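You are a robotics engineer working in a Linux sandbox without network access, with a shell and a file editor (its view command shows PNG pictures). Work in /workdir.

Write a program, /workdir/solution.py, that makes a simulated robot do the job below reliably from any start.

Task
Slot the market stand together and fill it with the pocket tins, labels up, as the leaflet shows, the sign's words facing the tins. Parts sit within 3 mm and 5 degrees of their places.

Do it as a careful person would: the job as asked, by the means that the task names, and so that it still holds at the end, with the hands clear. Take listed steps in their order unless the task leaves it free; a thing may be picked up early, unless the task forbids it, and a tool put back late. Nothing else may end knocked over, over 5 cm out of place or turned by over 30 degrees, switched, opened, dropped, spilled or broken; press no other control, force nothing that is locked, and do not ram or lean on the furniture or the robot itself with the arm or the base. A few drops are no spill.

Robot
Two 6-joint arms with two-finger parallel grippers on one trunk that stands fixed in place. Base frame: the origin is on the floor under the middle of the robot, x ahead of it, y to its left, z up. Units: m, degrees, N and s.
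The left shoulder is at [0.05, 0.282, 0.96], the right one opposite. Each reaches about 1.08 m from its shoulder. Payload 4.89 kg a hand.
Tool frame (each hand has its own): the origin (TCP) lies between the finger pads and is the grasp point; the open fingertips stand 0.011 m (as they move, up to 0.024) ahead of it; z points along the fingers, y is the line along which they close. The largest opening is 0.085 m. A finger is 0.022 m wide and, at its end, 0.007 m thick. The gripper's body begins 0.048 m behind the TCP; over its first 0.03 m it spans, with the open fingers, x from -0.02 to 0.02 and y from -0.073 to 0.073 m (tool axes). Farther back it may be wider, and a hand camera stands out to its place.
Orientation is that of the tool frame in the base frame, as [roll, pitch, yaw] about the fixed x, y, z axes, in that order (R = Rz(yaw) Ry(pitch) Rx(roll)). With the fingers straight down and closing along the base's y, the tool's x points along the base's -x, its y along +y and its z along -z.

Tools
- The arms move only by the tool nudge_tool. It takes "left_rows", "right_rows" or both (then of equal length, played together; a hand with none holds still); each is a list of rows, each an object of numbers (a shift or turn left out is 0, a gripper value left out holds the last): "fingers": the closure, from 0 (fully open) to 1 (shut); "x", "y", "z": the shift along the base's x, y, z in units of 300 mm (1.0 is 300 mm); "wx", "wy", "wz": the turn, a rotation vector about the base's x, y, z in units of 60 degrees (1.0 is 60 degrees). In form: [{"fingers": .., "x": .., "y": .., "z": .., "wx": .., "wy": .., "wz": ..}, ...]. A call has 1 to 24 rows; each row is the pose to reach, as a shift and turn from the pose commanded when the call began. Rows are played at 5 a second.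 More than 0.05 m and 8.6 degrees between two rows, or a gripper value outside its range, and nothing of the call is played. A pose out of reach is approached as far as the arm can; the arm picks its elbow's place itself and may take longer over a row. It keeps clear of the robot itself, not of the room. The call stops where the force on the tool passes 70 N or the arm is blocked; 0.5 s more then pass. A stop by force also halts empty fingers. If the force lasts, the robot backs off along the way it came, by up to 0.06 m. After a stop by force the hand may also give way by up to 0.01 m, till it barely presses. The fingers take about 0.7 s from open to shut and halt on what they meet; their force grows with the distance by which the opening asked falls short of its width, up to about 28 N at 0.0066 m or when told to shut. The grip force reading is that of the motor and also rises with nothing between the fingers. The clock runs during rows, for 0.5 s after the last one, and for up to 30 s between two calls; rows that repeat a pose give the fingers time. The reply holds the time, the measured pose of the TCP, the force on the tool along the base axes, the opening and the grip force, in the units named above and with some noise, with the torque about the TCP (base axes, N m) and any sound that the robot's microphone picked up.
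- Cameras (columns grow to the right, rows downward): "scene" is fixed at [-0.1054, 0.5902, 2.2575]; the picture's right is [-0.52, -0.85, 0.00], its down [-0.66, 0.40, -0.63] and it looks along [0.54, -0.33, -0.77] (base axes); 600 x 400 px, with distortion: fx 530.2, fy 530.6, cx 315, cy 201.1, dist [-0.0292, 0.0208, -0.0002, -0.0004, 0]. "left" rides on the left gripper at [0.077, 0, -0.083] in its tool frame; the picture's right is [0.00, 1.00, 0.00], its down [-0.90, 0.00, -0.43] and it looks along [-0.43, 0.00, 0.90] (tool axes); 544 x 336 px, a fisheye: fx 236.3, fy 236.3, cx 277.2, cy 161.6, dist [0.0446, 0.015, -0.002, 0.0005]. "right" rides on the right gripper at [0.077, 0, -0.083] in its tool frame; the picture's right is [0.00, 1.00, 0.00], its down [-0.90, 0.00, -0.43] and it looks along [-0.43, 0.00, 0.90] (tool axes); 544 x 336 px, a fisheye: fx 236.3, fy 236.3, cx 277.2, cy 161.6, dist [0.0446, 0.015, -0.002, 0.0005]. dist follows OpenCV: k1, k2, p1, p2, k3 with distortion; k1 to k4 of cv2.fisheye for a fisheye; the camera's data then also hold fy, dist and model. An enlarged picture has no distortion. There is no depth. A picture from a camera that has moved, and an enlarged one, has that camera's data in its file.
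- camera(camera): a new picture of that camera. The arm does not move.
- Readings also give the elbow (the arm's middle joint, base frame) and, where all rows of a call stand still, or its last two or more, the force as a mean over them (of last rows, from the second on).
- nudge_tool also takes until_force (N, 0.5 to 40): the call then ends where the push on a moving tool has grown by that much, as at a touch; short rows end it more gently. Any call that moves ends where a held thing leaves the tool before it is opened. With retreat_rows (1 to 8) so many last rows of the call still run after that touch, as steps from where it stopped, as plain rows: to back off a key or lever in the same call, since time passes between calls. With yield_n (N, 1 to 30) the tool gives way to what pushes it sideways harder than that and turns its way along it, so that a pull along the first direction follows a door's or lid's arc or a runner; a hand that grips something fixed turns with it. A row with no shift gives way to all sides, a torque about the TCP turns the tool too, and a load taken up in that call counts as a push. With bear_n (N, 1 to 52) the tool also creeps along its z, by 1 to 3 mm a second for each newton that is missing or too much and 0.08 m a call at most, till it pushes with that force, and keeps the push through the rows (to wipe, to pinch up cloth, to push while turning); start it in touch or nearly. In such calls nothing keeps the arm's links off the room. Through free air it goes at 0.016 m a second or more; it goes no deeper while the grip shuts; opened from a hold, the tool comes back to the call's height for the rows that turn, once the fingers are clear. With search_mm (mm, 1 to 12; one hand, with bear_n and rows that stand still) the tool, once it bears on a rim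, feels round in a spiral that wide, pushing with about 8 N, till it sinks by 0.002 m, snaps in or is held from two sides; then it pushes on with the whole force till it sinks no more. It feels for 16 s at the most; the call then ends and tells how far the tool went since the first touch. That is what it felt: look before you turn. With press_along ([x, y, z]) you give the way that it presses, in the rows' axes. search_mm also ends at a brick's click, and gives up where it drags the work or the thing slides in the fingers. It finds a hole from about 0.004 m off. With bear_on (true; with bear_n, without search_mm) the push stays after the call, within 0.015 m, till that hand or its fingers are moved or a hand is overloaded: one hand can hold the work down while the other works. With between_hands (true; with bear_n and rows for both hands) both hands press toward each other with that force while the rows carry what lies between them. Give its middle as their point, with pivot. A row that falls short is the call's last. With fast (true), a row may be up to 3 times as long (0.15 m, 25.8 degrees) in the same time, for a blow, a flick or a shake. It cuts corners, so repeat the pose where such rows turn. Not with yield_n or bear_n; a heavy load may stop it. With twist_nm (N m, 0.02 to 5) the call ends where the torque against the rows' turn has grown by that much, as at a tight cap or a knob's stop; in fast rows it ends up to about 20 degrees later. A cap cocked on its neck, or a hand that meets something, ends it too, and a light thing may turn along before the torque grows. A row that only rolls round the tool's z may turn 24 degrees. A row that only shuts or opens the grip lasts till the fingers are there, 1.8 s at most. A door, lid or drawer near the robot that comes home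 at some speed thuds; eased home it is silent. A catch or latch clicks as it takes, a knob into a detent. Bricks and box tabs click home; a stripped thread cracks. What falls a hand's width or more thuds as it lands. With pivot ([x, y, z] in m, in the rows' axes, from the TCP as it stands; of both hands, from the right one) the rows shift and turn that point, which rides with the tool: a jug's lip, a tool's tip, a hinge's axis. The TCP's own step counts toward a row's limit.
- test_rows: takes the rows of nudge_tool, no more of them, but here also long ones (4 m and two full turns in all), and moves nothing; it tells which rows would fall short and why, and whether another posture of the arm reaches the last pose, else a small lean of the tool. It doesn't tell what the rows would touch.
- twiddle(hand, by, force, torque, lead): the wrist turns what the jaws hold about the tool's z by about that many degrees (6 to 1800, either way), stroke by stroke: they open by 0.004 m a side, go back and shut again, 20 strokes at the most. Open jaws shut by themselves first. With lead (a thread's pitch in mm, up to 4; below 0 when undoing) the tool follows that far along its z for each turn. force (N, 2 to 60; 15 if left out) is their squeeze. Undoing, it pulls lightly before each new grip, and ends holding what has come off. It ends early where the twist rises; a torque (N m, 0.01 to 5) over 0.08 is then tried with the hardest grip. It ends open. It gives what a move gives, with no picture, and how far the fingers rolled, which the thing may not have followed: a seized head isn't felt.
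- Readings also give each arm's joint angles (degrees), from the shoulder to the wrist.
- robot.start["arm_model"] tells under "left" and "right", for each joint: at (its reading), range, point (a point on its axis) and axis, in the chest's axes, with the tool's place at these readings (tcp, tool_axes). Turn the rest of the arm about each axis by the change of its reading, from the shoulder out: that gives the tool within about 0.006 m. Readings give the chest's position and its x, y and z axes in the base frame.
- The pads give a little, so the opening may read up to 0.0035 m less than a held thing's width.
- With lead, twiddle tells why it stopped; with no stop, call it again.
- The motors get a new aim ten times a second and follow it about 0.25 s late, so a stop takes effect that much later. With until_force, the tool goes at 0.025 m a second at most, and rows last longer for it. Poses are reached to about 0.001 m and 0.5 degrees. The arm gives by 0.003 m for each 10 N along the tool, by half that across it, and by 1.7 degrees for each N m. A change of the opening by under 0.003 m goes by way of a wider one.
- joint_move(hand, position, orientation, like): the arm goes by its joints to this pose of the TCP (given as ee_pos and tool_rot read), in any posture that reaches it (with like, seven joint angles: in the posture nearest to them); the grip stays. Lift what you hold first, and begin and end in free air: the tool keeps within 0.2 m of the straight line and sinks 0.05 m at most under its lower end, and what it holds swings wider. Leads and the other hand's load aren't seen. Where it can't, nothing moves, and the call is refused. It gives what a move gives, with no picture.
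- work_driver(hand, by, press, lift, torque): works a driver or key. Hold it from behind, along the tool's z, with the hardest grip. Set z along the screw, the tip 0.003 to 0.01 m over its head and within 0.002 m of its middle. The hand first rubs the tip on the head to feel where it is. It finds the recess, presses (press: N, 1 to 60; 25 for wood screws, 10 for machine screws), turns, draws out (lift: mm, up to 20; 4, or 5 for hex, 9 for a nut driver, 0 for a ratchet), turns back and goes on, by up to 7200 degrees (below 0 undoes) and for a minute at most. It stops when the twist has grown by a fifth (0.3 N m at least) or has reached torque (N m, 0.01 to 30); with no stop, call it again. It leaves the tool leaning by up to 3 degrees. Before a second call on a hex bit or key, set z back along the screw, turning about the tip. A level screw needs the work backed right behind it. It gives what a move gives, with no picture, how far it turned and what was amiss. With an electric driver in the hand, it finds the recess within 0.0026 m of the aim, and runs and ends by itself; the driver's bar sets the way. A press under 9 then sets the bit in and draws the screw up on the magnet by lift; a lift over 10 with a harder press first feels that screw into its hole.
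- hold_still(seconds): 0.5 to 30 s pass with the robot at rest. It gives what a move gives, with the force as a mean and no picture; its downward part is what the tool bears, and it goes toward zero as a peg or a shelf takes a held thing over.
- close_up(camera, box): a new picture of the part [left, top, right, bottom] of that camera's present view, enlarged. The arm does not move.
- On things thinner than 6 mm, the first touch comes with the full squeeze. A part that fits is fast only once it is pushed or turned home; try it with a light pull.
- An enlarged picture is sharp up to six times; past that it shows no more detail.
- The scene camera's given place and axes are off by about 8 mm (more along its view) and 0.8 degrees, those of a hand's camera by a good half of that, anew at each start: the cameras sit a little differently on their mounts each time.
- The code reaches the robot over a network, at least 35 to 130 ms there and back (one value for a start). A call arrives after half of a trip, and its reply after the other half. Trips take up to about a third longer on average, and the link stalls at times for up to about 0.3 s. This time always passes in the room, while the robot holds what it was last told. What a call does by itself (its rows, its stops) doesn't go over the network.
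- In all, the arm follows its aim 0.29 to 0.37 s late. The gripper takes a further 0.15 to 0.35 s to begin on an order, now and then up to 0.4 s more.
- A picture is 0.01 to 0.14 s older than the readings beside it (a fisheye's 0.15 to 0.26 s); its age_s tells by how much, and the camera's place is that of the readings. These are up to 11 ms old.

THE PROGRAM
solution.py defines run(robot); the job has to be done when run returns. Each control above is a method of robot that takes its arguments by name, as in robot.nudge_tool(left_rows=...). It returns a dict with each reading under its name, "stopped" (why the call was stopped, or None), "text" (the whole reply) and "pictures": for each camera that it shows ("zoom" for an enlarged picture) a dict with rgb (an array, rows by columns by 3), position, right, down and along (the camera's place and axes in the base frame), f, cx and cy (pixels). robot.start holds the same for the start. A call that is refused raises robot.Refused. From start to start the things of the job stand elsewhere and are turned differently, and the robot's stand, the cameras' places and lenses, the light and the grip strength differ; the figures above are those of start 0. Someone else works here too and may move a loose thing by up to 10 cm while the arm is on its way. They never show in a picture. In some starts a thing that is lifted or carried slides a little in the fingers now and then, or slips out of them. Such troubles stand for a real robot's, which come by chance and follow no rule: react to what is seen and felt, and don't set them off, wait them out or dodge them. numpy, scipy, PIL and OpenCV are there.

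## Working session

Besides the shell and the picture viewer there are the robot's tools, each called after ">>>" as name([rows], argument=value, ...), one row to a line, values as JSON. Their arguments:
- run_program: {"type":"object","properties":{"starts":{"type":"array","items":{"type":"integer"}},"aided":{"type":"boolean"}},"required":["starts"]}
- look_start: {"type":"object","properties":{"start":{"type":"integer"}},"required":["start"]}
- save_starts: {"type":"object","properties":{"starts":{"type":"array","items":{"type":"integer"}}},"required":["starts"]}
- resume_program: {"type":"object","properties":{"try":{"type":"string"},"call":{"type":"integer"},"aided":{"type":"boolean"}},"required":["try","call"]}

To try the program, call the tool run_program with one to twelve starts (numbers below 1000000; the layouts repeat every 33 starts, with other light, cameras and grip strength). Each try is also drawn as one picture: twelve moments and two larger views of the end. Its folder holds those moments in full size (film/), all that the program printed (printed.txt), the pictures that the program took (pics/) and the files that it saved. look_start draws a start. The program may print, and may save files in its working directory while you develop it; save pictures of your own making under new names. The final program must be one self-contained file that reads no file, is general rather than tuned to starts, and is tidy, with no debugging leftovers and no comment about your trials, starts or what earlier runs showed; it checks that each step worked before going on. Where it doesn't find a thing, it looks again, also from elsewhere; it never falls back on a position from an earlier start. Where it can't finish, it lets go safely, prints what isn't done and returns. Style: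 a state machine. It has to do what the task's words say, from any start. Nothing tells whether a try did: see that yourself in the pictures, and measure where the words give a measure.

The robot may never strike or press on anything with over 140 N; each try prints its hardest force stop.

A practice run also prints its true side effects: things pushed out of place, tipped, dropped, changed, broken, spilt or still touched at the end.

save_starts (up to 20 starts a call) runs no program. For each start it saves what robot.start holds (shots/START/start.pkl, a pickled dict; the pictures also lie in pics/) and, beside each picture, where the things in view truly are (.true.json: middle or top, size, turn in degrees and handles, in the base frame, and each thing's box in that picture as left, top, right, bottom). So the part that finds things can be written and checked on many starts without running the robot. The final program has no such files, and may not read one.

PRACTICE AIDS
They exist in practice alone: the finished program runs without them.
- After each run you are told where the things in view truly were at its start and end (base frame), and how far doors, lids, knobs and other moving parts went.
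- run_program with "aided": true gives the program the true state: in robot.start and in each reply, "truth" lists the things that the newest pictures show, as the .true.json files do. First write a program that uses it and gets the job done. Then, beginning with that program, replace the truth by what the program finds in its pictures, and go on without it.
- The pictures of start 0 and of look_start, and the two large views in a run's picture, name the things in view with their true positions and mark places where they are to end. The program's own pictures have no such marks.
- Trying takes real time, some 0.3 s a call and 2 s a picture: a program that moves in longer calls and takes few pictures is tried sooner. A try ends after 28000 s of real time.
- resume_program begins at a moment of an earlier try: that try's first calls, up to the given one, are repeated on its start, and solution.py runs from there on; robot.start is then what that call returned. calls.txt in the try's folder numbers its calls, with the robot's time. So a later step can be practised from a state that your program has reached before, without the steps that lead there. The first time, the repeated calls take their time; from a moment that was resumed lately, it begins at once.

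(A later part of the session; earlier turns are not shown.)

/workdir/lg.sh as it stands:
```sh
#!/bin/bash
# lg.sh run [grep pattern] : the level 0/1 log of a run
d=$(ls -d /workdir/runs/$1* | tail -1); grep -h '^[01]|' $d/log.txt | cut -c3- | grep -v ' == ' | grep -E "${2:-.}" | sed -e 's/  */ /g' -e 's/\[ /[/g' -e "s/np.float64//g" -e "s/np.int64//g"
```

```bash
cd /workdir && sed -n 341,660p src/f_job.py
```

```text
            thing.failed.append(thing.pose @ self.grip)
            return self.lose_track()
        self.grip, self.origin, self.holding, self.looks = grip, arm.pose @ inverse(grip), True, 0
        arm.follow([shift(z=LIFT) @ arm.target], length=0.008)
        log("lifted", arm.opening * 1e3, arm.force)  #dev
        return State.CARRY

    # Passing a thing that had fallen over to the other hand.

    def refit_swivel(self):
        """Find how far the thing has swivelled between the pads; gives the angle."""
        arm, thing = self.arm, self.thing
        thing.pose = arm.pose @ inverse(self.grip)
        view, tip = arm.look(thing.outline(0.03)), shift(z=fingertip(arm.opening) - 4 * MM)
        guesses = [arm.pose @ tip @ turn("y", swivel) @ inverse(self.grip @ tip) for swivel in range(-60, 61, 3)]
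        fit = max((fit_pose(thing.shape, guess, [view], (2, 2, 2, 2, 2, 2), 3 * MM) for guess in guesses),
                  key=lambda fit: fit.merit)
        log("swivel", ps(inverse(thing.pose) @ fit.pose), "%.2f" % fit.support, fit.count)  #dev
        if thing.shape.round or not fit.good(0.65):
            return 0
        angle = gap_between(fit.pose, thing.pose)[1]
        thing.pose, self.grip = fit.pose, inverse(fit.pose) @ arm.pose
        return angle

    def offer(self):
        giver, taker = self.arm, self.other(self.arm)
        for attempt in range(3):
            if not self.grasps_it():
                return State.RECOVER
            if self.refit_swivel() < 3 and attempt:
                return State.TAKE_OVER
            options = itertools.islice(meetings(giver, taker, self.place, self.grip, self.fixed()), 8 * self.looks - 8, 60)
            reached = (take for _, pose, take in options if self.travel(giver, pose @ self.grip))
            self.take = next(reached, None)
            log("offer", self.take is not None and (ps(giver.pose), ps(self.take)))  #dev
            if self.take is None:
                break
        return self.put_back()

    def take_over(self):
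        giver, taker, thing, held = self.arm, self.other(self.arm), self.thing, self.grip
        waiting = back(thing.pose @ self.take, standoff(thing.shape, self.take))
        if not self.travel(taker, waiting, open_width(thing.shape, self.take)):
            return self.put_back()
        view = taker.look(thing.outline(0.01))
        fit = fit_pose(thing.shape, thing.pose, [view], (2, 2, 2, 1, 1, 1), 3.5 * MM, giver.solids[:1])
        log("take over", ps(inverse(thing.pose) @ fit.pose), "%.2f" % fit.support, fit.count)  #dev
        grip = self.close_on(taker, fit.pose if fit.good() else thing.pose, self.take)
        if grip is None:
            return State.CARRY
        self.arm, self.grip, self.origin, self.looks = taker, grip, thing.first_pose, 0
        self.withdraw(giver, held, PLAY[thing.shape])
        thing.pose = taker.pose @ inverse(grip)
        return State.CARRY

    # Putting it in its place.

    def over_place(self, height, aside=(0, 0)):
        """The tool's pose that holds the thing this high over its place."""
        return self.place.home() @ self.seat_pose @ shift(*aside, height) @ self.grip

    def put_back(self):
        if isinstance(self.place, Rest):
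            return State.FINISH
        self.thing.failed.append(self.origin @ self.grip)
        self.place, self.looks = Rest(self.thing.shape, self.origin), 0
        return State.CARRY

    def carry(self):
        arm, place = self.arm, self.place
        if not self.grasps_it():
            return State.RECOVER
        self.park(self.other(arm))
        cost, seat = best_put(arm, place, self.grip, self.fixed(), -2.5 * MM)
        if cost == np.inf and tilt_of(self.origin) > 30 and not isinstance(place, Rest) and self.looks < 3:
            self.looks += 1
            return State.OFFER
        if isinstance(place, Forks):
            seat = seat @ shift(x=-np.copysign(ASIDE, arm.outward(seat[:3, 3]) @ seat[:3, 0]))
        self.seat_pose, self.misses = inverse(place.home()) @ seat, []
        log("carry", place.name, round(cost, 1), ps(self.seat_pose))  #dev
        heights = place.depth + HOVER + np.array([0] if place.shape is TIN else [0.012, 0])
        if (cost < np.inf or isinstance(place, Rest)) and any(self.travel(arm, self.over_place(h)) for h in heights):
            return State.ALIGN
        return self.put_back()

    def second_view(self):
        """The other hand's view of the held thing and its place, as a list of one or none."""
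        other, middle, view = self.other(self.arm), self.thing.middle - 0.025 * UP, None
        across = wrap(2 * (heading_of(self.thing.pose) + 90 - other.bearing(middle))) / 2
        for distance in (0.42, 0.55):
            with contextlib.suppress(Halted):  # the robot keeps its arms apart by a measure of its own
                view = view or self.view(other, middle, np.clip(0.6 * across, -40, 40), 25, distance, 0.17)
        self.park(other)
        if view is None:
            return []
        view.blockers = self.arm.solids
        if not register(view, self.desk.stand, self.desk.solids(), 0.004 if other.calibrated else 0.02):
            return []
        register(view, [below.thing for below in self.place.below], self.desk.solids(), 0.002)
        return [view]

    def refit_grip(self, view):
        """Find how the thing lies between the pads, if it shows; its own hand sees a side or the sign only edge on."""
        arm, thing = self.arm, self.thing
        solids, known = self.desk.solids(thing), arm.pad_offset is not None
        fit = None if thing.shape in (SIDE, SIGN) else find_in_hand(thing.shape, self.grip, [view], solids, known)
        if not fit or (thing.shape is SHELF and fit.support < 0.78):
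            fit = find_in_hand(thing.shape, self.grip, [view, *self.second_view()], solids, known)
        distance, angle = gap_between(fit.pose, view.tool @ inverse(self.grip))
        log("in hand", ps(self.grip @ inverse(view.tool) @ fit.pose), np.round(fit.shares, 2) * 100, fit.count, "pad", arm.name, "%.1f" % (1e3 * (inverse(view.tool) @ fit.pose)[1, 3]))  #dev
        if not fit.good(0.5, 20) or max(fit.shares) < 0.65:
            return False
        arm.pad_offset = (inverse(view.tool) @ fit.pose)[1, 3]
        if thing.shape is TIN and distance < 3 * MM and angle < 5:
            self.grip = centred(TIN, self.grip, arm.pad_offset)
        else:
            self.grip, thing.pose = inverse(fit.pose) @ view.tool, fit.pose
        return True

    def refit_stand(self, view):
        """Put the stand where a view has it, which makes up for the arm's own error; false if it seems to be gone."""
        fit = fit_together(view, self.desk.stand, self.desk.solids(), 5 * MM, np.eye(3)[:2])
        log("stand", fit and (ps(fit.pose), "%.2f" % fit.support, fit.count))  #dev
        if fit and fit.good():
            self.desk.move_stand(fit.pose @ self.desk.plinth.pose)
        return not fit or fit.good(0.5, 20)

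    def refit_supports(self, views):
        """Find how the things under the place sit within their play."""
        for support in (below.thing for below in self.place.below):
            sigma = (1, 1, 0, 0.4, 0, 0.2) if support.shape is SIDE else (1, 1, 0, 0, 0, 0.3)
            fit = fit_pose(support.shape, support.pose, views, sigma, 2 * MM, self.desk.solids(support))
            log("  support", ps(inverse(support.pose) @ fit.pose), np.round(fit.shares, 2) * 100, fit.count)  #dev
            if fit.good() and support is not self.desk.plinth:
                support.pose = fit.pose

    def align(self):
        """Look at the thing over its place, and bring it straight above."""
        arm, thing, place = self.arm, self.thing, self.place
        if not self.grasps_it():
            return State.RECOVER
        self.looks += 1
        if self.looks > 9 or (len(self.misses) > 2 * PECKS and not isinstance(place, Rest)):
            return self.put_back()
        if isinstance(place, Forks):  # to look past the sign at the slots
            arm.follow([shift(x=-0.035) @ self.over_place(place.depth + HOVER)], length=0.012)
        thing.pose, before = arm.pose @ inverse(self.grip), self.over_place(0)
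        view = arm.look(np.vstack([thing.outline(0.03), carry(place.home(), thing.shape.skin)]))
        if place.below and not self.refit_stand(view) and self.looks == 1 and self.follow_stand(arm):
            return State.CARRY
        self.refit_supports([view])
        self.refit_grip(view)
        distance, angle = gap_between(before, self.over_place(0))
        if distance > 8 * MM or angle > 6:
            return State.CARRY
        arm.settle(self.over_place(place.depth + HOVER / 2))
        return State.SEAT

    def offset(self):
        """Where the held thing is, in its own axes: across its place, and how high over it."""
        return (self.arm.pose - self.over_place(0))[:3, 3] @ (self.place.home() @ self.seat_pose)[:3, :3]

    def raised(self, height):
        """The arm's present aim, moved along the way in which the thing enters."""
        return shift(*height * (self.place.home() @ self.seat_pose)[:3, 2]) @ self.arm.target

    def lower(self, force, **options):
        """Lower the thing till it meets this force; tells whether it is then in its place."""
        self.arm.feel(self.raised(-self.offset()[2] - 3 * MM), force, 1.5 * MM, **options)
        log("peck", self.offset() * 1e3, np.degrees(rotation_between(self.over_place(0), self.arm.pose)), self.arm.force)  #dev
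        return self.offset()[2] < (4 * MM if self.place.shape is TIN else 3 * MM)

    def insert(self):
        """Lower the thing, harder once it has entered; tells whether it can then be let go."""
        arm, thing, place = self.arm, self.thing, self.place
        if thing.shape is SIDE:
            return self.lower(10, yield_n=2)
        if not isinstance(place, Forks):
            return self.lower(4) or (self.offset()[2] < place.depth - 4 * MM and self.lower(8))
        standing = place.depth - 7 * MM  # a leaning sign wedges before it is down, and rights itself when let go
        self.lower(4)
        if standing < self.offset()[2] < place.depth - 2.5 * MM:
            self.lower(7)
        if self.offset()[2] > standing or not self.grasps_it():
            return False
        thing.pose = arm.pose @ inverse(self.grip)
        seen = self.refit_grip(arm.look(thing.outline(0.03)))  # an end that is held up swivels the sign unfelt
        log("ends", place.notches(thing.pose)[:, 2] * 1e3, seen)  #dev
        return seen and place.notches(thing.pose)[:, 2].max() < standing

    def seat(self):
        """Lower the thing into its place; if it stops short, try a little beside."""
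        arm, place = self.arm, self.place
        for _ in range(PECKS):
            if self.misses:
                arm.creep(self.over_place(place.depth + 3 * MM, next_aim(self.misses, SLACK[place.shape])))
            seated = self.insert()
            if not self.grasps_it():
                return State.RECOVER
            if seated:
                return State.RELEASE
            self.misses.append(self.offset()[:2])
            on_rim = abs(self.offset()[2] - place.depth) < 3 * MM
            if on_rim and place.shape in (TIN, SHELF) and (len(self.misses) >= 2 * PECKS or isinstance(place, Rest)):
                return State.RELEASE  # it lies steady where it is, and can be taken up again
            arm.follow([self.raised(max(place.depth - self.offset()[2], 0) + 3 * MM)], length=0.008)
            if not on_rim:
                break  # it may have swivelled or slid in the fingers
        arm.follow([self.raised(HOVER / 2)], length=0.008)
        return State.ALIGN

    def release(self):
        self.thing.pose = self.arm.pose @ inverse(self.grip)
        self.withdraw(self.arm, self.grip, RELEASE_PLAY)
        return State.CHOOSE if isinstance(self.place, Rest) else State.VERIFY

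    def slide(self):
        """Push the sign along by its end till its notches drop over the sides, which lean along a little."""
        sign, solids = self.thing, self.fixed(self.thing)
        along = self.place.notches(sign.pose)[:, 0].mean()
        end = np.copysign(1, along)
        cost, tool, arm = min(((*best_push(arm, sign, end, solids), arm) for arm in self.arms if arm.calibrated),
                              key=lambda option: option[0])
        outward, self.arm = end * sign.pose[:3, 0], arm
        log("slide", arm.name, "%.1f" % cost, self.place.notches(sign.pose).ravel() * 1e3, ps(inverse(sign.pose) @ tool))  #dev
        beside = shift(*0.012 * outward) @ tool
        self.park(self.other(arm))
        if cost == np.inf or not self.travel(arm, back(beside, 0.05), 0):
            return self.lose_track()
        arm.settle(beside)
        arm.settle(shift(*2 * MM * outward) @ tool)
        stopped = arm.feel(shift(*-(abs(along) + 5 * MM) * outward - 8 * MM * UP) @ tool, 2.5, 0.8 * MM)
        log("pushed", stopped, carry(inverse(sign.pose), arm.pose[:3, 3]) * 1e3, arm.force)  #dev
        arm.follow([beside, back(beside, 0.05)], length=0.008)
        return State.VERIFY

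    def verify(self):
        arm, thing, place = self.arm, self.thing, self.place
        small, solids = thing.shape is TIN, self.desk.solids(thing)
        upright = place.home() @ turn("z", heading_of(self.seat_pose))
        guesses = [upright, placed(upright, thing.pose[:3, 3])]
        guesses += [shift(z=place.rise / 2) @ upright @ turn("y", roll) for roll in (-4, 4)] + [shift(z=place.rise) @ upright]
        views = [arm.look(thing.outline(0.02))]
        for swing in (None, 0, 50, -50) if small else (0, 50, -50):
            view = swing is not None and self.view(arm, thing.middle, swing, 15, *((0.19, 0.05) if small else (0.3, 0.14)))
            views = views[-1:] + [view] if view else views
            if thing.shape is SIGN:
                self.refit_supports(views)
            fits = [fit_pose(thing.shape, guess, views, (3, 3, 3, 5, 5, 0 if small else 2), 4 * MM, solids) for guess in guesses]
            fit = max(fits, key=lambda fit: fit.count)
            pose = faced(fit.pose, views[-1], solids) if thing.shape is SIGN else fit.pose
            log("verify", ps(inverse(place.home()) @ pose), np.round(fit.shares, 2) * 100, fit.count)  #dev
            if fit.good(0.5) and place.holds(pose):
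                place.fill(thing)
                return State.CHOOSE
            if fit.good() and place.cradles(pose):
                break
        if not fit.good(0.5):
            return self.lose_track()
        thing.pose = pose
        return State.CHOOSE

    # When things go wrong, and the end.

    def recover(self):
        """After a move was stopped or a thing was lost: back off, and see what the hand still holds."""
        arm, self.halted = self.halted, None
        self.halts += 1
        if self.holding and not self.grasps_it():
            self.thing.pose, self.holding = self.arm.pose @ inverse(self.grip), False
            self.arm.play(steps(self.arm.target, back(self.arm.target, standoff(self.thing.shape, self.grip)), 0.015))
            return self.lose_track()
        if self.halts > MOST_HALTS:
            return State.FINISH
        if arm:
            arm.play(steps(arm.target, shift(z=0.03) @ arm.target, 0.01))
        if not self.desk.surveyed:
            return State.CALIBRATE
        return State.CARRY if self.holding else State.CHOOSE

    def review(self):
        """Look the whole stand over once more."""
        point = carry(self.desk.plinth.pose, (0, 0, 0.07))
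        views = [view for view in (self.view(self.arm, point, swing, 20, 0.33, 0.17) for swing in (-20, 20)) if view]
        views = [view for view in views if register(view, self.desk.stand, self.desk.solids(), 0.004)]
        doubted = []
        for place in self.desk.places:
            thing = place.thing
            sigma = (2, 2, 2, 3, 3, 0 if thing.shape is TIN else 1)
            fit = fit_pose(thing.shape, thing.pose, views, sigma, 3 * MM, self.desk.solids(thing))
            log("review", place.name, ps(inverse(place.home()) @ fit.pose), np.round(fit.shares, 2) * 100, fit.count, place.holds(fit.pose), level=2 - (fit.support < 0.6 or not place.holds(fit.pose)))  #dev
            if fit.shares and (max(fit.shares) < 0.45 or not place.holds(fit.pose)):
                doubted.append(place)
        self.doubted = [place for place in doubted if place.shape in (SIDE, SHELF)]
        for place in doubted:
            if place not in self.doubted:
                place.empty()
        return State.FINISH if doubted == self.doubted else State.CHOOSE

    def finish(self):
        """Set down whatever is still held, clear the hands, and tell what isn't done."""
        if self.holding:
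            lowest = carry(self.arm.target @ inverse(self.grip), self.thing.shape.skin)[:, 2].min()
            self.arm.feel(shift(z=DESK_Z - lowest) @ self.arm.target, 4, 0.005)
            self.thing.pose = self.arm.pose @ inverse(self.grip)
            with contextlib.suppress(Halted):
                self.withdraw(self.arm, self.grip, RELEASE_PLAY)
        for arm in self.arms:
            with contextlib.suppress(Halted):
                self.park(arm)
        undone = [place.name for place in self.desk.places if not place.thing or place in self.doubted]
        print("Not done: " + ", ".join(undone) if undone else "The stand is assembled and filled.")
        return State.DONE


def run(robot):
    job = Job(robot)
    while job.state is not State.DONE:
        job.step()
```

```bash
cd /workdir && ./lg.sh 033_start319 | cut -c1-190 | sed -n 15,75p; echo ......; ./lg.sh 033_start319 | cut -c1-190 | tail -22
```

```text
22 58s found shelf [0.7 330.2 -5.3] [0. -0.1 3.9] 0.99 263
22 58s found shelf [6.1 252.3 -5.7] [-0.1 -0.1 3.9] 0.97 257
22 58s found shelf [-4.7 408.2 -5. ] [0.1 -0.1 3.9] 0.95 219
24 64s found tin calendula [75.7 -189.7 -12.7] [-4. -2.2 0.1] 1.00 57
24 64s found tin comfrey [-186.3 -134.3 -22.6] [1.9 -2. -0. ] 1.00 56
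24 64s found tin lavender [-183.5 50.4 -21.3] [-1.5 -1. 0. ] 1.00 48
24 64s found tin comfrey [-175.2 -207.1 -21.9] [1.9 -1. -0. ] 1.00 34
27 72s found tin comfrey [81.2 -251.7 -22.4] [-0.3 0.8 -0. ] 0.98 55
27 72s found tin lavender [-79.5 -315. -11.8] [-1.3 -3. 0. ] 1.00 48
27 72s found tin lavender [-91.2 -181.9 -8. ] [3.8 -4.5 -0.1] 1.00 48
27 72s found tin calendula [-181.9 -298.9 -13.6] [4. -3.3 -0.1] 0.98 47
29 76s found side [-2.3 -422.2 -12.8] [-0.1 -0. -0.1] 0.84 304
29 76s found side [-2.3 -369.9 -12.8] [0.1 -0. 0.1] 0.80 288
29 76s found tin calendula [-1.6 -474.7 -13.1] [-0. -2. 0.] 1.00 54
29 76s left side cost 7.8 ('right', '[-2.3 -369.9 -12.8] [0.1 -0. 0.1]', '[25. -0. 58.] [180. 25. 180.]')
31 80s inspect ('[-1.4 -369.8 -12.9] [0.2 -0.3 0. ]', (0.79), (285))
33 83s approach [-1.4 -369.9 -12.9] [0.3 -0.3 0.1] [78. 79.] 540 [25. -0. 58.] [-180. 25. -180.]
35 89s grasp None [0.8 -0.1 0.1] [0.2 0. 0.2] [0.6 0.4 -0.4]
36 90s closed 9.0 31.5 [0.1 0.5 0.6]
37 93s lifted 9.0 [0.8 -0.4 -1.1]
37 93s carry left side 0.3 [0. 0. 0.] [0. 0. 0.]
38 95s HALTED stopped in row 8 (right hand): the held thing left the tool; the commanded pose is now the measured one
41 99s found fallen side [6.8 -365.7 8.8] [-87.4 2.2 -6.4] 0.82 295
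41 99s left side cost -63.0 ('right', '[6.8 -365.7 8.8] [-87.4 2.2 -6.4]', '[-13. -10.7 38.5] [90. 0. 180.]')
43 131s inspect ('[8. -366.4 7.8] [-86.9 2.1 -6.2]', (0.9), (247))
45 137s approach [7.8 -366. 7.4] [-87. 1.7 -6.4] [89. 91.] 426 [-13. -10.7 38.5] [90. 0. 180.]
48 142s grasp None [-0.9 -0.4 1.5] [0.3 0.1 -0.1] [-0.4 -0.1 0.5]
51 147s closed 77.2 31.7 [0.3 -0.2 0.4]
52 149s lifted 77.2 [-0.9 -0.4 -2. ]
53 149s swivel [-0.1 -1.2 -0.4] [-1.7 -0.6 -1. ] 0.94 132
54 155s offer ('[-118.4 -2.2 197.8] [134.1 -22.6 159.5]', '[45. 0. 82.] [180. 15. 180.]')
55 155s swivel [-0.1 0.6 0.1] [0.5 0. 0.4] 0.84 119
57 161s take over [-0.1 -1.1 0.2] [0.7 0.7 0.7] 0.91 258
60 167s grasp None [0.2 -0.8 0.9] [0.1 -0.1 0. ] [0.8 -0. 0. ]
61 169s closed 9.1 31.7 [-0.5 2.4 -0.5]
64 176s carry left side 0.2 [0. 0. 0.] [0. 0. 0.]
66 178s stand ('[1.5 -2.8 0.2] [-0.1 0. -0. ]', '0.96', (77))
66 178s support [0.1 -0.1 0. ] [-0. -0. -0.1] [90.] 77
69 185s register ('[-0.7 4.1 0.4] [0. -0. 0.]', '0.99', (171))
69 185s register ('[-0. -0. -0.] [0. -0. -0.]', '0.98', (173))
69 185s in hand [0.5 -2.1 0. ] [0.1 0. 0.9] [94. 80.] 381 pad left -2.1
72 194s peck [0.9 0.2 -0.2] [-0.1 -0. -0. ] [-1.1 0. 2.8]
77 200s verify [3.1 -0.1 -1.6] [-0.2 -1. -0. ] [87. 19.] 322
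79 203s verify [1. 2.1 -0.6] [-0.1 -0.1 0.1] [85. 76.] 543
79 203s right side cost 2.4 ('right', '[-2.3 -422.2 -12.8] [-0.1 -0. -0.1]', '[25. 0. 58.] [-180. 15. -180.]')
82 210s inspect ('[-1.9 -421.9 -13. ] [-0.1 -0.1 -0.1]', (0.84), (328))
84 214s approach [-1.8 -422.2 -13.7] [-0. 0. -0.1] [82. 89.] 606 [25. -0. 58.] [180. 15. 180.]
87 220s grasp None [0.2 -1.4 1. ] [-0.2 0.1 -0.1] [-0.8 0.3 0.1]
90 224s closed 8.7 31.4 [-0.1 0.7 0.2]
91 226s lifted 8.7 [-0.1 0.9 -1. ]
91 226s carry right side 0.2 [0. 0. 0.] [0. 0. 0.]
93 230s stand ('[-0.2 -0.5 -0. ] [-0. 0. -0.]', '0.91', (50))
93 230s support [-0.1 -0. -0. ] [-0. 0. 0.] [91.] 40
96 236s register ('[-0.6 1. 0.1] [-0. 0.3 -0. ]', '0.95', (217))
96 236s register ('[-0. -0.3 -0.3] [-0. 0. 0.]', '0.97', (166))
96 236s in hand [-0.4 -0.4 0.9] [0.1 -0.2 0.3] [92. 86.] 381 pad right -0.4
98 243s peck [0.3 0.6 0.3] [-0.1 -0.1 -0.1] [-1.4 -0.8 2.9]
103 250s verify [-0.1 0.7 1. ] [0.1 -0. 0. ] [83. 72.] 475
103 250s lowest shelf cost 6.8 ('left', '[-4.7 408.2 -5. ] [0.1 -0.1 3.9]', '[0. 0. 16.5] [-180. 0. -180.]')
106 257s inspect ('[-2.3 407.4 -5.2] [-0.1 -0.2 4.1]', (0.97), (258))
108 260s approach [-2.4 407. -5.3] [-0.4 -0.2 4. ] [96. 98.] 469 [0. 0. 16.5] [180. 0. 180.]
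......
369 919s register ('[-0.6 0.2 0.2] [0. -0. 0.]', '0.70', (203))
369 919s in hand [-0.1 0.2 0.2] [-0.2 0.1 0.1] [98. 97.] 270 pad left -1.7
369 919s ends [10.1 10.7] True
374 926s support [0.4 -0.9 -0. ] [0.1 0. -0. ] [78. 66.] 174
374 926s support [1.4 0.2 0. ] [-0. -0. -0.] [72. 48.] 167
374 926s sign face -1.0 0.33 2549
374 926s verify [-3.7 1.4 11.6] [-0.4 -0.1 0.5] [94. 82.] 332
374 926s slide left -0.8 [-2.8 -0.2 11.4 -2.8 -0.2 11.8] [-132.5 -4.8 60. ] [164.1 19.3 174.6]
379 939s pushed None [-124.1 -5.2 52.7] [-0.4 1. -0.5]
383 945s support [1.6 -1.5 -0. ] [0.1 0. -0.1] [80. 72.] 171
383 945s support [-0.3 -1.1 -0. ] [0.1 -0. 0. ] [25. 80.] 137
383 945s sign face -1.0 0.28 2459
383 945s verify [2.7 0.5 -3.1] [-0.4 -0.3 0.3] [76. 94.] 249
383 945s slide right -0.8 [3.7 1.6 -3.7 3.6 1. -2.5] [132.5 -4.8 60. ] [-164.1 19.3 5.4]
388 962s pushed None [124.1 -4.2 52. ] [0.7 -0.2 -0.2]
392 968s support [1.5 0. 0. ] [0.1 0. -0. ] [77.] 120
392 968s support [1. -0.2 -0. ] [-0. -0. -0.] [82. 86.] 179
392 968s sign face -1.0 0.31 2486
392 968s verify [-1.1 0.5 -0.7] [-0.1 0. -0. ] [92. 95.] 262
396 973s register ('[0.9 -0.1 0.2] [-0. -0.2 0. ]', '0.84', (1446))
396 973s register ('[0.6 -0.5 0.4] [0. -0.1 -0.1]', '0.82', (1413))
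397 978s cpu 294 s
```

```bash
cd /workdir && ls runs/033_start319 && cat runs/033_start319/printed.txt | tail -5 && cat hook.py && python3 sg.py 033
```

```text
calls.txt
film
film.png
log.txt
pics
printed.txt
record.pkl
solution.py
The stand is assembled and filled.
397 978s cpu 294 s


# ======== development hooks
import pickle, time, sys, os, base64, zlib
np.set_printoptions(precision=1, suppress=True, linewidth=220)
LOG = []; VERBOSE = 0; CALLS = []; SNAPS = []
def ps(T): return '%s %s' % ((T[:3, 3] * 1e3).round(1), Rotation.from_matrix(T[:3, :3]).as_euler('xyz', degrees=True).round(1))
def log(*a, level=1):
    t = next((c[2]['time_s'] for c in CALLS[::-1] if 'time_s' in c[2]), 0)
    line = '%d %.0fs ' % (len(CALLS) - 1, t) + ' '.join(str(x) for x in a)
    LOG.append((level, line))
    if level <= VERBOSE: print(line)
def slim(r):
    r = dict(r)
    if 'pictures' in r: r['pictures'] = {k: {a: b for a, b in p.items() if a != 'rgb'} for k, p in r['pictures'].items()}
    return r
class Recorder:
    def __init__(s, robot): s.r = robot; s.start = robot.start; s.Refused = robot.Refused; CALLS.append(('start', {}, slim(robot.start)))
    def __getattr__(s, name):
        def call(**k):
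            r = getattr(s.r, name)(**k); CALLS.append((name, k, slim(r)))
            if r.get('stopped'): log('stopped:', r['stopped'], level=2)
            if 'heard' in r.get('text', ''): log('SOUND', [l for l in r['text'].split('\n') if 'heard' in l], level=1)
            return r
        return call
def snapshot(job):
    r = job.robot; job.robot = None
    for a in job.arms: a.robot = None
    class P(pickle.Pickler):
        def persistent_id(s, o):
            if isinstance(o, Shape): return ('shape', o.name)
            if isinstance(o, State): return ('state', o.name)
            if isinstance(o, type) and o.__name__ in globals() and globals()[o.__name__] is o and o.__module__ == Job.__module__: return ('class', o.__name__)
        def reducer_override(s, o):
            if isinstance(o, View): return (int, ())
            return NotImplemented
    import io; f = io.BytesIO(); P(f, 2).dump(job)
    job.robot = r
    for a in job.arms: a.robot = r
    return f.getvalue()
def restore(data, robot):
    class U(pickle.Unpickler):
        def persistent_load(s, i):
            if i[0] == 'shape': return next(v for v in globals().values() if isinstance(v, Shape) and v.name == i[1])
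            return State[i[1]] if i[0] == 'state' else globals()[i[1]]
    import io; job = U(io.BytesIO(data)).load(); job.robot = robot
    for a in job.arms: a.robot = robot; a.__dict__.setdefault('pad_offset', None)  # DEFAULTS
    for t in job.desk.things + [job.thing] * bool(job.thing): t.__dict__.setdefault('failed', [])
    return job
RESUME = None
def experiment(job): pass
def run(robot):
    robot = Recorder(robot); t0 = time.process_time()
    try:
        job = restore(zlib.decompress(base64.b64decode(RESUME)), robot) if RESUME else Job(robot)
        globals()['JOB'] = job
        while job.state is not State.DONE:
            try: SNAPS.append((len(CALLS) - 1, job.state.name, snapshot(job)))
            except Exception as e: log('no snapshot', repr(e), level=0)
            log('==', job.state.name, level=1)
            job.step()
        SNAPS.append((len(CALLS) - 1, job.state.name, snapshot(job)))
        experiment(job)
    finally:
        log('cpu %.0f s' % (time.process_time() - t0), level=0)
        if getattr(robot.r, 'offline', 0) is not True:
            pickle.dump(dict(calls=CALLS, snaps=SNAPS, resume=RESUME), open('record.pkl', 'wb'))
            open('log.txt', 'w').write('\n'.join('%d|%s' % l for l in LOG) + '\n')
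033_start312 
  C:sign 22.6 lean 9 H0 p(-0.7,r0.2)23 H0 E23/23 V(-4,0,11;0) PUSH V(1,0,-0;0)
033_start313 
  C:sign 2.2 lean 0 H0 p(0.2,r0.0)11 H-0 E12/12 V(-3,0,12;0) PUSH V(2,0,-1;0)
033_start314 
  C:sign 1.2 lean 0 H0 p(0.3,r0.1)12 H-0 E12/12 V(4,0,12;-0) PUSH V(-2,0,-0;0)
033_start315 
  C:sign 4.1 lean 0 H-0 p(0.3,r-0.1)12 H0 E12/12 V(-2,-1,10;-0) PUSH V(0,-0,-1;0)
033_start316 
  C:sign 4.2 lean 0 H0 p(0.3,r0.1)13 H0 E12/12 V(-4,1,11;0) PUSH V(1,0,1;1)
033_start317 
  C:sign 2.3 lean 0 H0 p(0.3,r-0.0)13 H-0 E12/13 V(-4,0,11;0) PUSH V(1,-0,-1;0)
033_start318 
  C:sign 2.1 lean 0 H0 p(0.0,r0.2)12 H-0 E12/12 V(-3,0,11;0) PUSH V(1,0,-0;0)
033_start319 
  C:sign 4.2 lean 0 H-1 p(0.7,r0.2)10 H0 E10/11 V(-4,1,12;-0) PUSH V(3,0,-3;-0) PUSH V(-1,0,-1;0)
033_start320 
  C:sign 4.6 lean 0 H-0 p(-0.1,r0.0)12 H0 E12/13 V(-3,1,11;0) PUSH V(1,0,0;0)
033_start321 
  C:sign 18.5 lean 7 H0 p(0.1,r0.1)21 H-0 E21/21 V(-3,1,11;0) PUSH V(1,-0,1;0)
033_start322 
  C:sign 4.2 lean 0 H0 p(-0.3,r-0.1)12 H-0 E12/13 V(-4,-1,11;0) PUSH V(1,0,-1;0)
033_start323 
  C:sign 4.3 lean 0 H-0 p(-0.1,r-0.2)12 H0 E12/13 V(-2,0,12;0) PUSH V(1,0,-0;1)
```

```bash
cd /workdir && cp -r src src_033 && cat ed.py && grep -v '#dev$' core.py | awk 'length > 120 {print NR": "length": "$0}' | cut -c1-200; python3 -m pyflakes --version; python3 -m pycodestyle --version; python3 -m flake8 --version
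```

```text
def sub(path, old, new, count=1):
    path='/workdir/src/'+{'a':'a_geometry','b':'b_vision','c':'c_arm','d':'d_world','e':'e_plan','f':'f_job'}[path]+'.py'
    s=open(path).read(); assert old in s, (path, old[:60]); open(path,'w').write(s.replace(old,new,count))
def between(path, a, b, new):
    path='/workdir/src/'+{'a':'a_geometry','b':'b_vision','c':'c_arm','d':'d_world','e':'e_plan','f':'f_job'}[path]+'.py'
    s=open(path).read(); i=s.index(a); j=s.index(b,i); open(path,'w').write(s[:i]+new+s[j:])
490: 121:                 u, v = np.rint(u * view.f + view.centre[0]).astype(int), np.rint(v * view.f + view.centre[1]).astype(int)
500: 121:     """How things that stand together are displaced, by up to slack in a plane; None if too little of them is in view."""
706: 130:                 needed = min(margin, *(max(free, -0.05) - 1.5 * MM + 0.2 * np.linalg.norm(pose[:3, 3] - at) for at, free in ends))
754: 124:             moves = [np.r_[(aim - self.aim)[:3, 3] / 0.3, np.degrees(rotation_between(self.aim, aim)) / 60] for aim in aims]
867: 121: FALLEN_ROLLS = {SIDE: range(-90, 91, 30), SIGN: range(-90, 91, 30), SHELF: (0, 180, -25, 25), TIN: (0, 45, 90, 135, 180)}
1012: 124:     """The sign's pose, turned round if need be so that its lettered face, bordered in green, is where the view shows it."""
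1094: 130:                 guesses += scan(TIN, [placed(posture, height * UP)], [view], np.subtract(at, 0.014), np.add(at, 0.014), 2 * MM, 1)
1132: 121:                 rounds += [carry(t.pose, (x, 0, POCKET_FLOOR)) for t in self.things if t.shape is SHELF for x in POCKETS]
1143: 122:         for fit in ranked(fit.pose @ lean for fit in ranked(self.fallen_guesses(lost, view, spot))[:8] for lean in leans):
1144: 126:             if fit.good(0.7, 90) if not shape.round else fit.good(0.66, 30) and could_be(lost.colour, fit.pose, view, solids):
1157: 130:                 if base.shape in (PLINTH, SHELF) and (outline[:, :2].min(0) < high).all() and (outline[:, :2].max(0) > low).all():
1169: 122:                 if not (fit.good(0.62, 30) if shape is TIN else fit.good(0.68, 100)) or not self.is_free(shape, fit.pose):
1205: 123:     return shift(x * MM, 0, (height + 11 * np.sin(lean)) * MM) @ hand_pose(heading, tilt) @ shift(z=-fingertip(width * MM))
1268: 124:     """The fit of a held thing, which may have slid down or swivelled between the pads; the holding hand's view is first."""
1271: 127:     fit = max((fit_pose(shape, at @ inverse(grip), views, sigma, 1.2 * MM, solids) for at in tools), key=lambda fit: fit.count)
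1369: 124:                 options.append((cost + 20 * (0.5 + z - x) + 4 * rising, pose, take, waiting))  # low over the desk is safest
1403: 126:     """Ways to pull a shelf to where it can be grasped, with shut fingers in a pocket: the arm, the tool's pose, the shift."""
1705: 125:         thing.pose, self.sighting = faced(fit.pose, view, self.desk.solids(thing)) if thing.shape is SIGN else fit.pose, view
1728: 123:         if not fit.good() and not fit_pose(thing.shape, fit.pose, [view], np.array(sigma) / 3, 1.5 * MM, solids).good(0.7):
1790: 123:             options = itertools.islice(meetings(giver, taker, self.place, self.grip, self.fixed()), 8 * self.looks - 8, 60)
1991: 126:         guesses += [shift(z=place.rise / 2) @ upright @ turn("y", roll) for roll in (-4, 4)] + [shift(z=place.rise) @ upright]
1994: 123:             view = swing is not None and self.view(arm, thing.middle, swing, 15, *((0.19, 0.05) if small else (0.3, 0.14)))
1998: 129:             fits = [fit_pose(thing.shape, guess, views, (3, 3, 3, 5, 5, 0 if small else 2), 4 * MM, solids) for guess in guesses]
python3.13: No module named pyflakes
python3.13: No module named pycodestyle
python3.13: No module named flake8
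```

```bash
cd /workdir && cat exp9.py; echo -------; cat exp10.py; ls runs | tail -30 | tr '\n' ' '; df -h /workdir | tail -1
```

```text
# drop things in mid-carry, once for each of some places
DROPS = {}
places_on0 = places_on
def places_on(plinth):
    return [p for p in places_on0(plinth) if p.shape is not TIN or p.name.endswith('1') and p.colour != 'lavender']
Job.review = lambda self: State.FINISH
carry0, play0 = Job.carry, Arm.play
ARMED = []
def carry_(job):
    if not DROPS:
        DROPS['rng'] = rng = np.random.default_rng(int(abs(job.robot.start['left_ee_pos'][0]) * 1e6) + SEED)
        for group in WHICH: DROPS[rng.choice(group)] = True
    rng, arm, thing = DROPS['rng'], job.arm, job.thing
    if DROPS.pop(job.place.name, None):
        job.park(job.other(arm))
        if thing.shape is TIN and rng.random() < 0.8:
            at = np.array([-0.03, np.copysign(0.22, thing.pose[1, 3]), 0.05]) * (1, 1, 1); at[1] = -0.24
            for tilt in (-95, -85, -75, -65):
                goal = next((g for h in (0.05, 0.08, 0.11) for g in (placed(hand_pose(arm.bearing(at) + s, tilt), [*at[:2], h]) for s in (90, -90, 135, -135, 180)) if arm.room(g, job.bulk(arm), job.obstacles(arm))[1] > 0.008), None)
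                if goal is not None and job.travel(arm, goal): break
            ARMED.append((job, 0)); arm.follow([arm.target] * 2)
        ARMED.append((job, 0.25 + 0.75 * rng.random()))
    return carry0(job)
def play_(arm, poses, opening=None, **k):
    if ARMED and ARMED[0][0].arm is arm and not k:
        job, share = ARMED.pop(); n = max(3, int(share * len(poses))); poses = ([poses[0]] * 3 + poses)[:n + 3]
        play0(arm, poses, job.thing.shape.width(job.grip) + 0.03); play0(arm, [poses[-1]] * 3, 0)
        log('DROP', job.place.name, ps(arm.pose @ inverse(job.grip)), level=0)
        return 'the held thing left the tool'
    return play0(arm, poses, opening, **k)
Job.carry, Arm.play = carry_, play_
SEED = 0
WHICH = [['left side', 'right side'], ['lowest shelf', 'middle shelf', 'top shelf'], ['calendula tin 1'], ['comfrey tin 1'], ['sign']]
-------
# let the top shelf go close to the sign, once; no tins, no sign
places_on0 = places_on
def places_on(plinth): return [p for p in places_on0(plinth) if p.shape in (SIDE, SHELF)]
Job.review = lambda self: State.FINISH
Desk.missing = lambda self: {s for s, n in ((SIDE, 2), (SHELF, 3), (SIGN, 1), (TIN, 9)) if sum(t.shape is s for t in self.things) < n}
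carry0 = Job.carry
ONCE = [1]
def carry_(job):
    if job.place.name == 'top shelf' and ONCE:
        ONCE.pop(); arm = job.arm
        sign = job.desk.loose(SIGN)[0]
        way = sign.pose[:3, 1] * np.sign((sign.pose[:3, 3] - job.origin[:3, 3]) @ sign.pose[:3, 1])
        arm.follow([shift(*(0.018 * way)) @ arm.target], length=0.01)
        arm.set_fingers(0.062); arm.follow([shift(z=0.05) @ arm.target], length=0.01); arm.set_fingers(0)
        raise Halted(arm, 'the held thing left the tool')
    return carry0(job)
Job.carry = carry_
030_start202 030_start204 031_start300 031_start301 031_start302 031_start303 031_start304 031_start305 031_start306 031_start307 031_start308 031_start309 031_start310 031_start311 032_start302 032_start306 032_start309 032_start310 033_start312 033_start313 033_start314 033_start315 033_start316 033_start317 033_start318 033_start319 033_start320 033_start321 033_start322 033_start323 /dev/vda        252G  6.1G   76G   8% /
```

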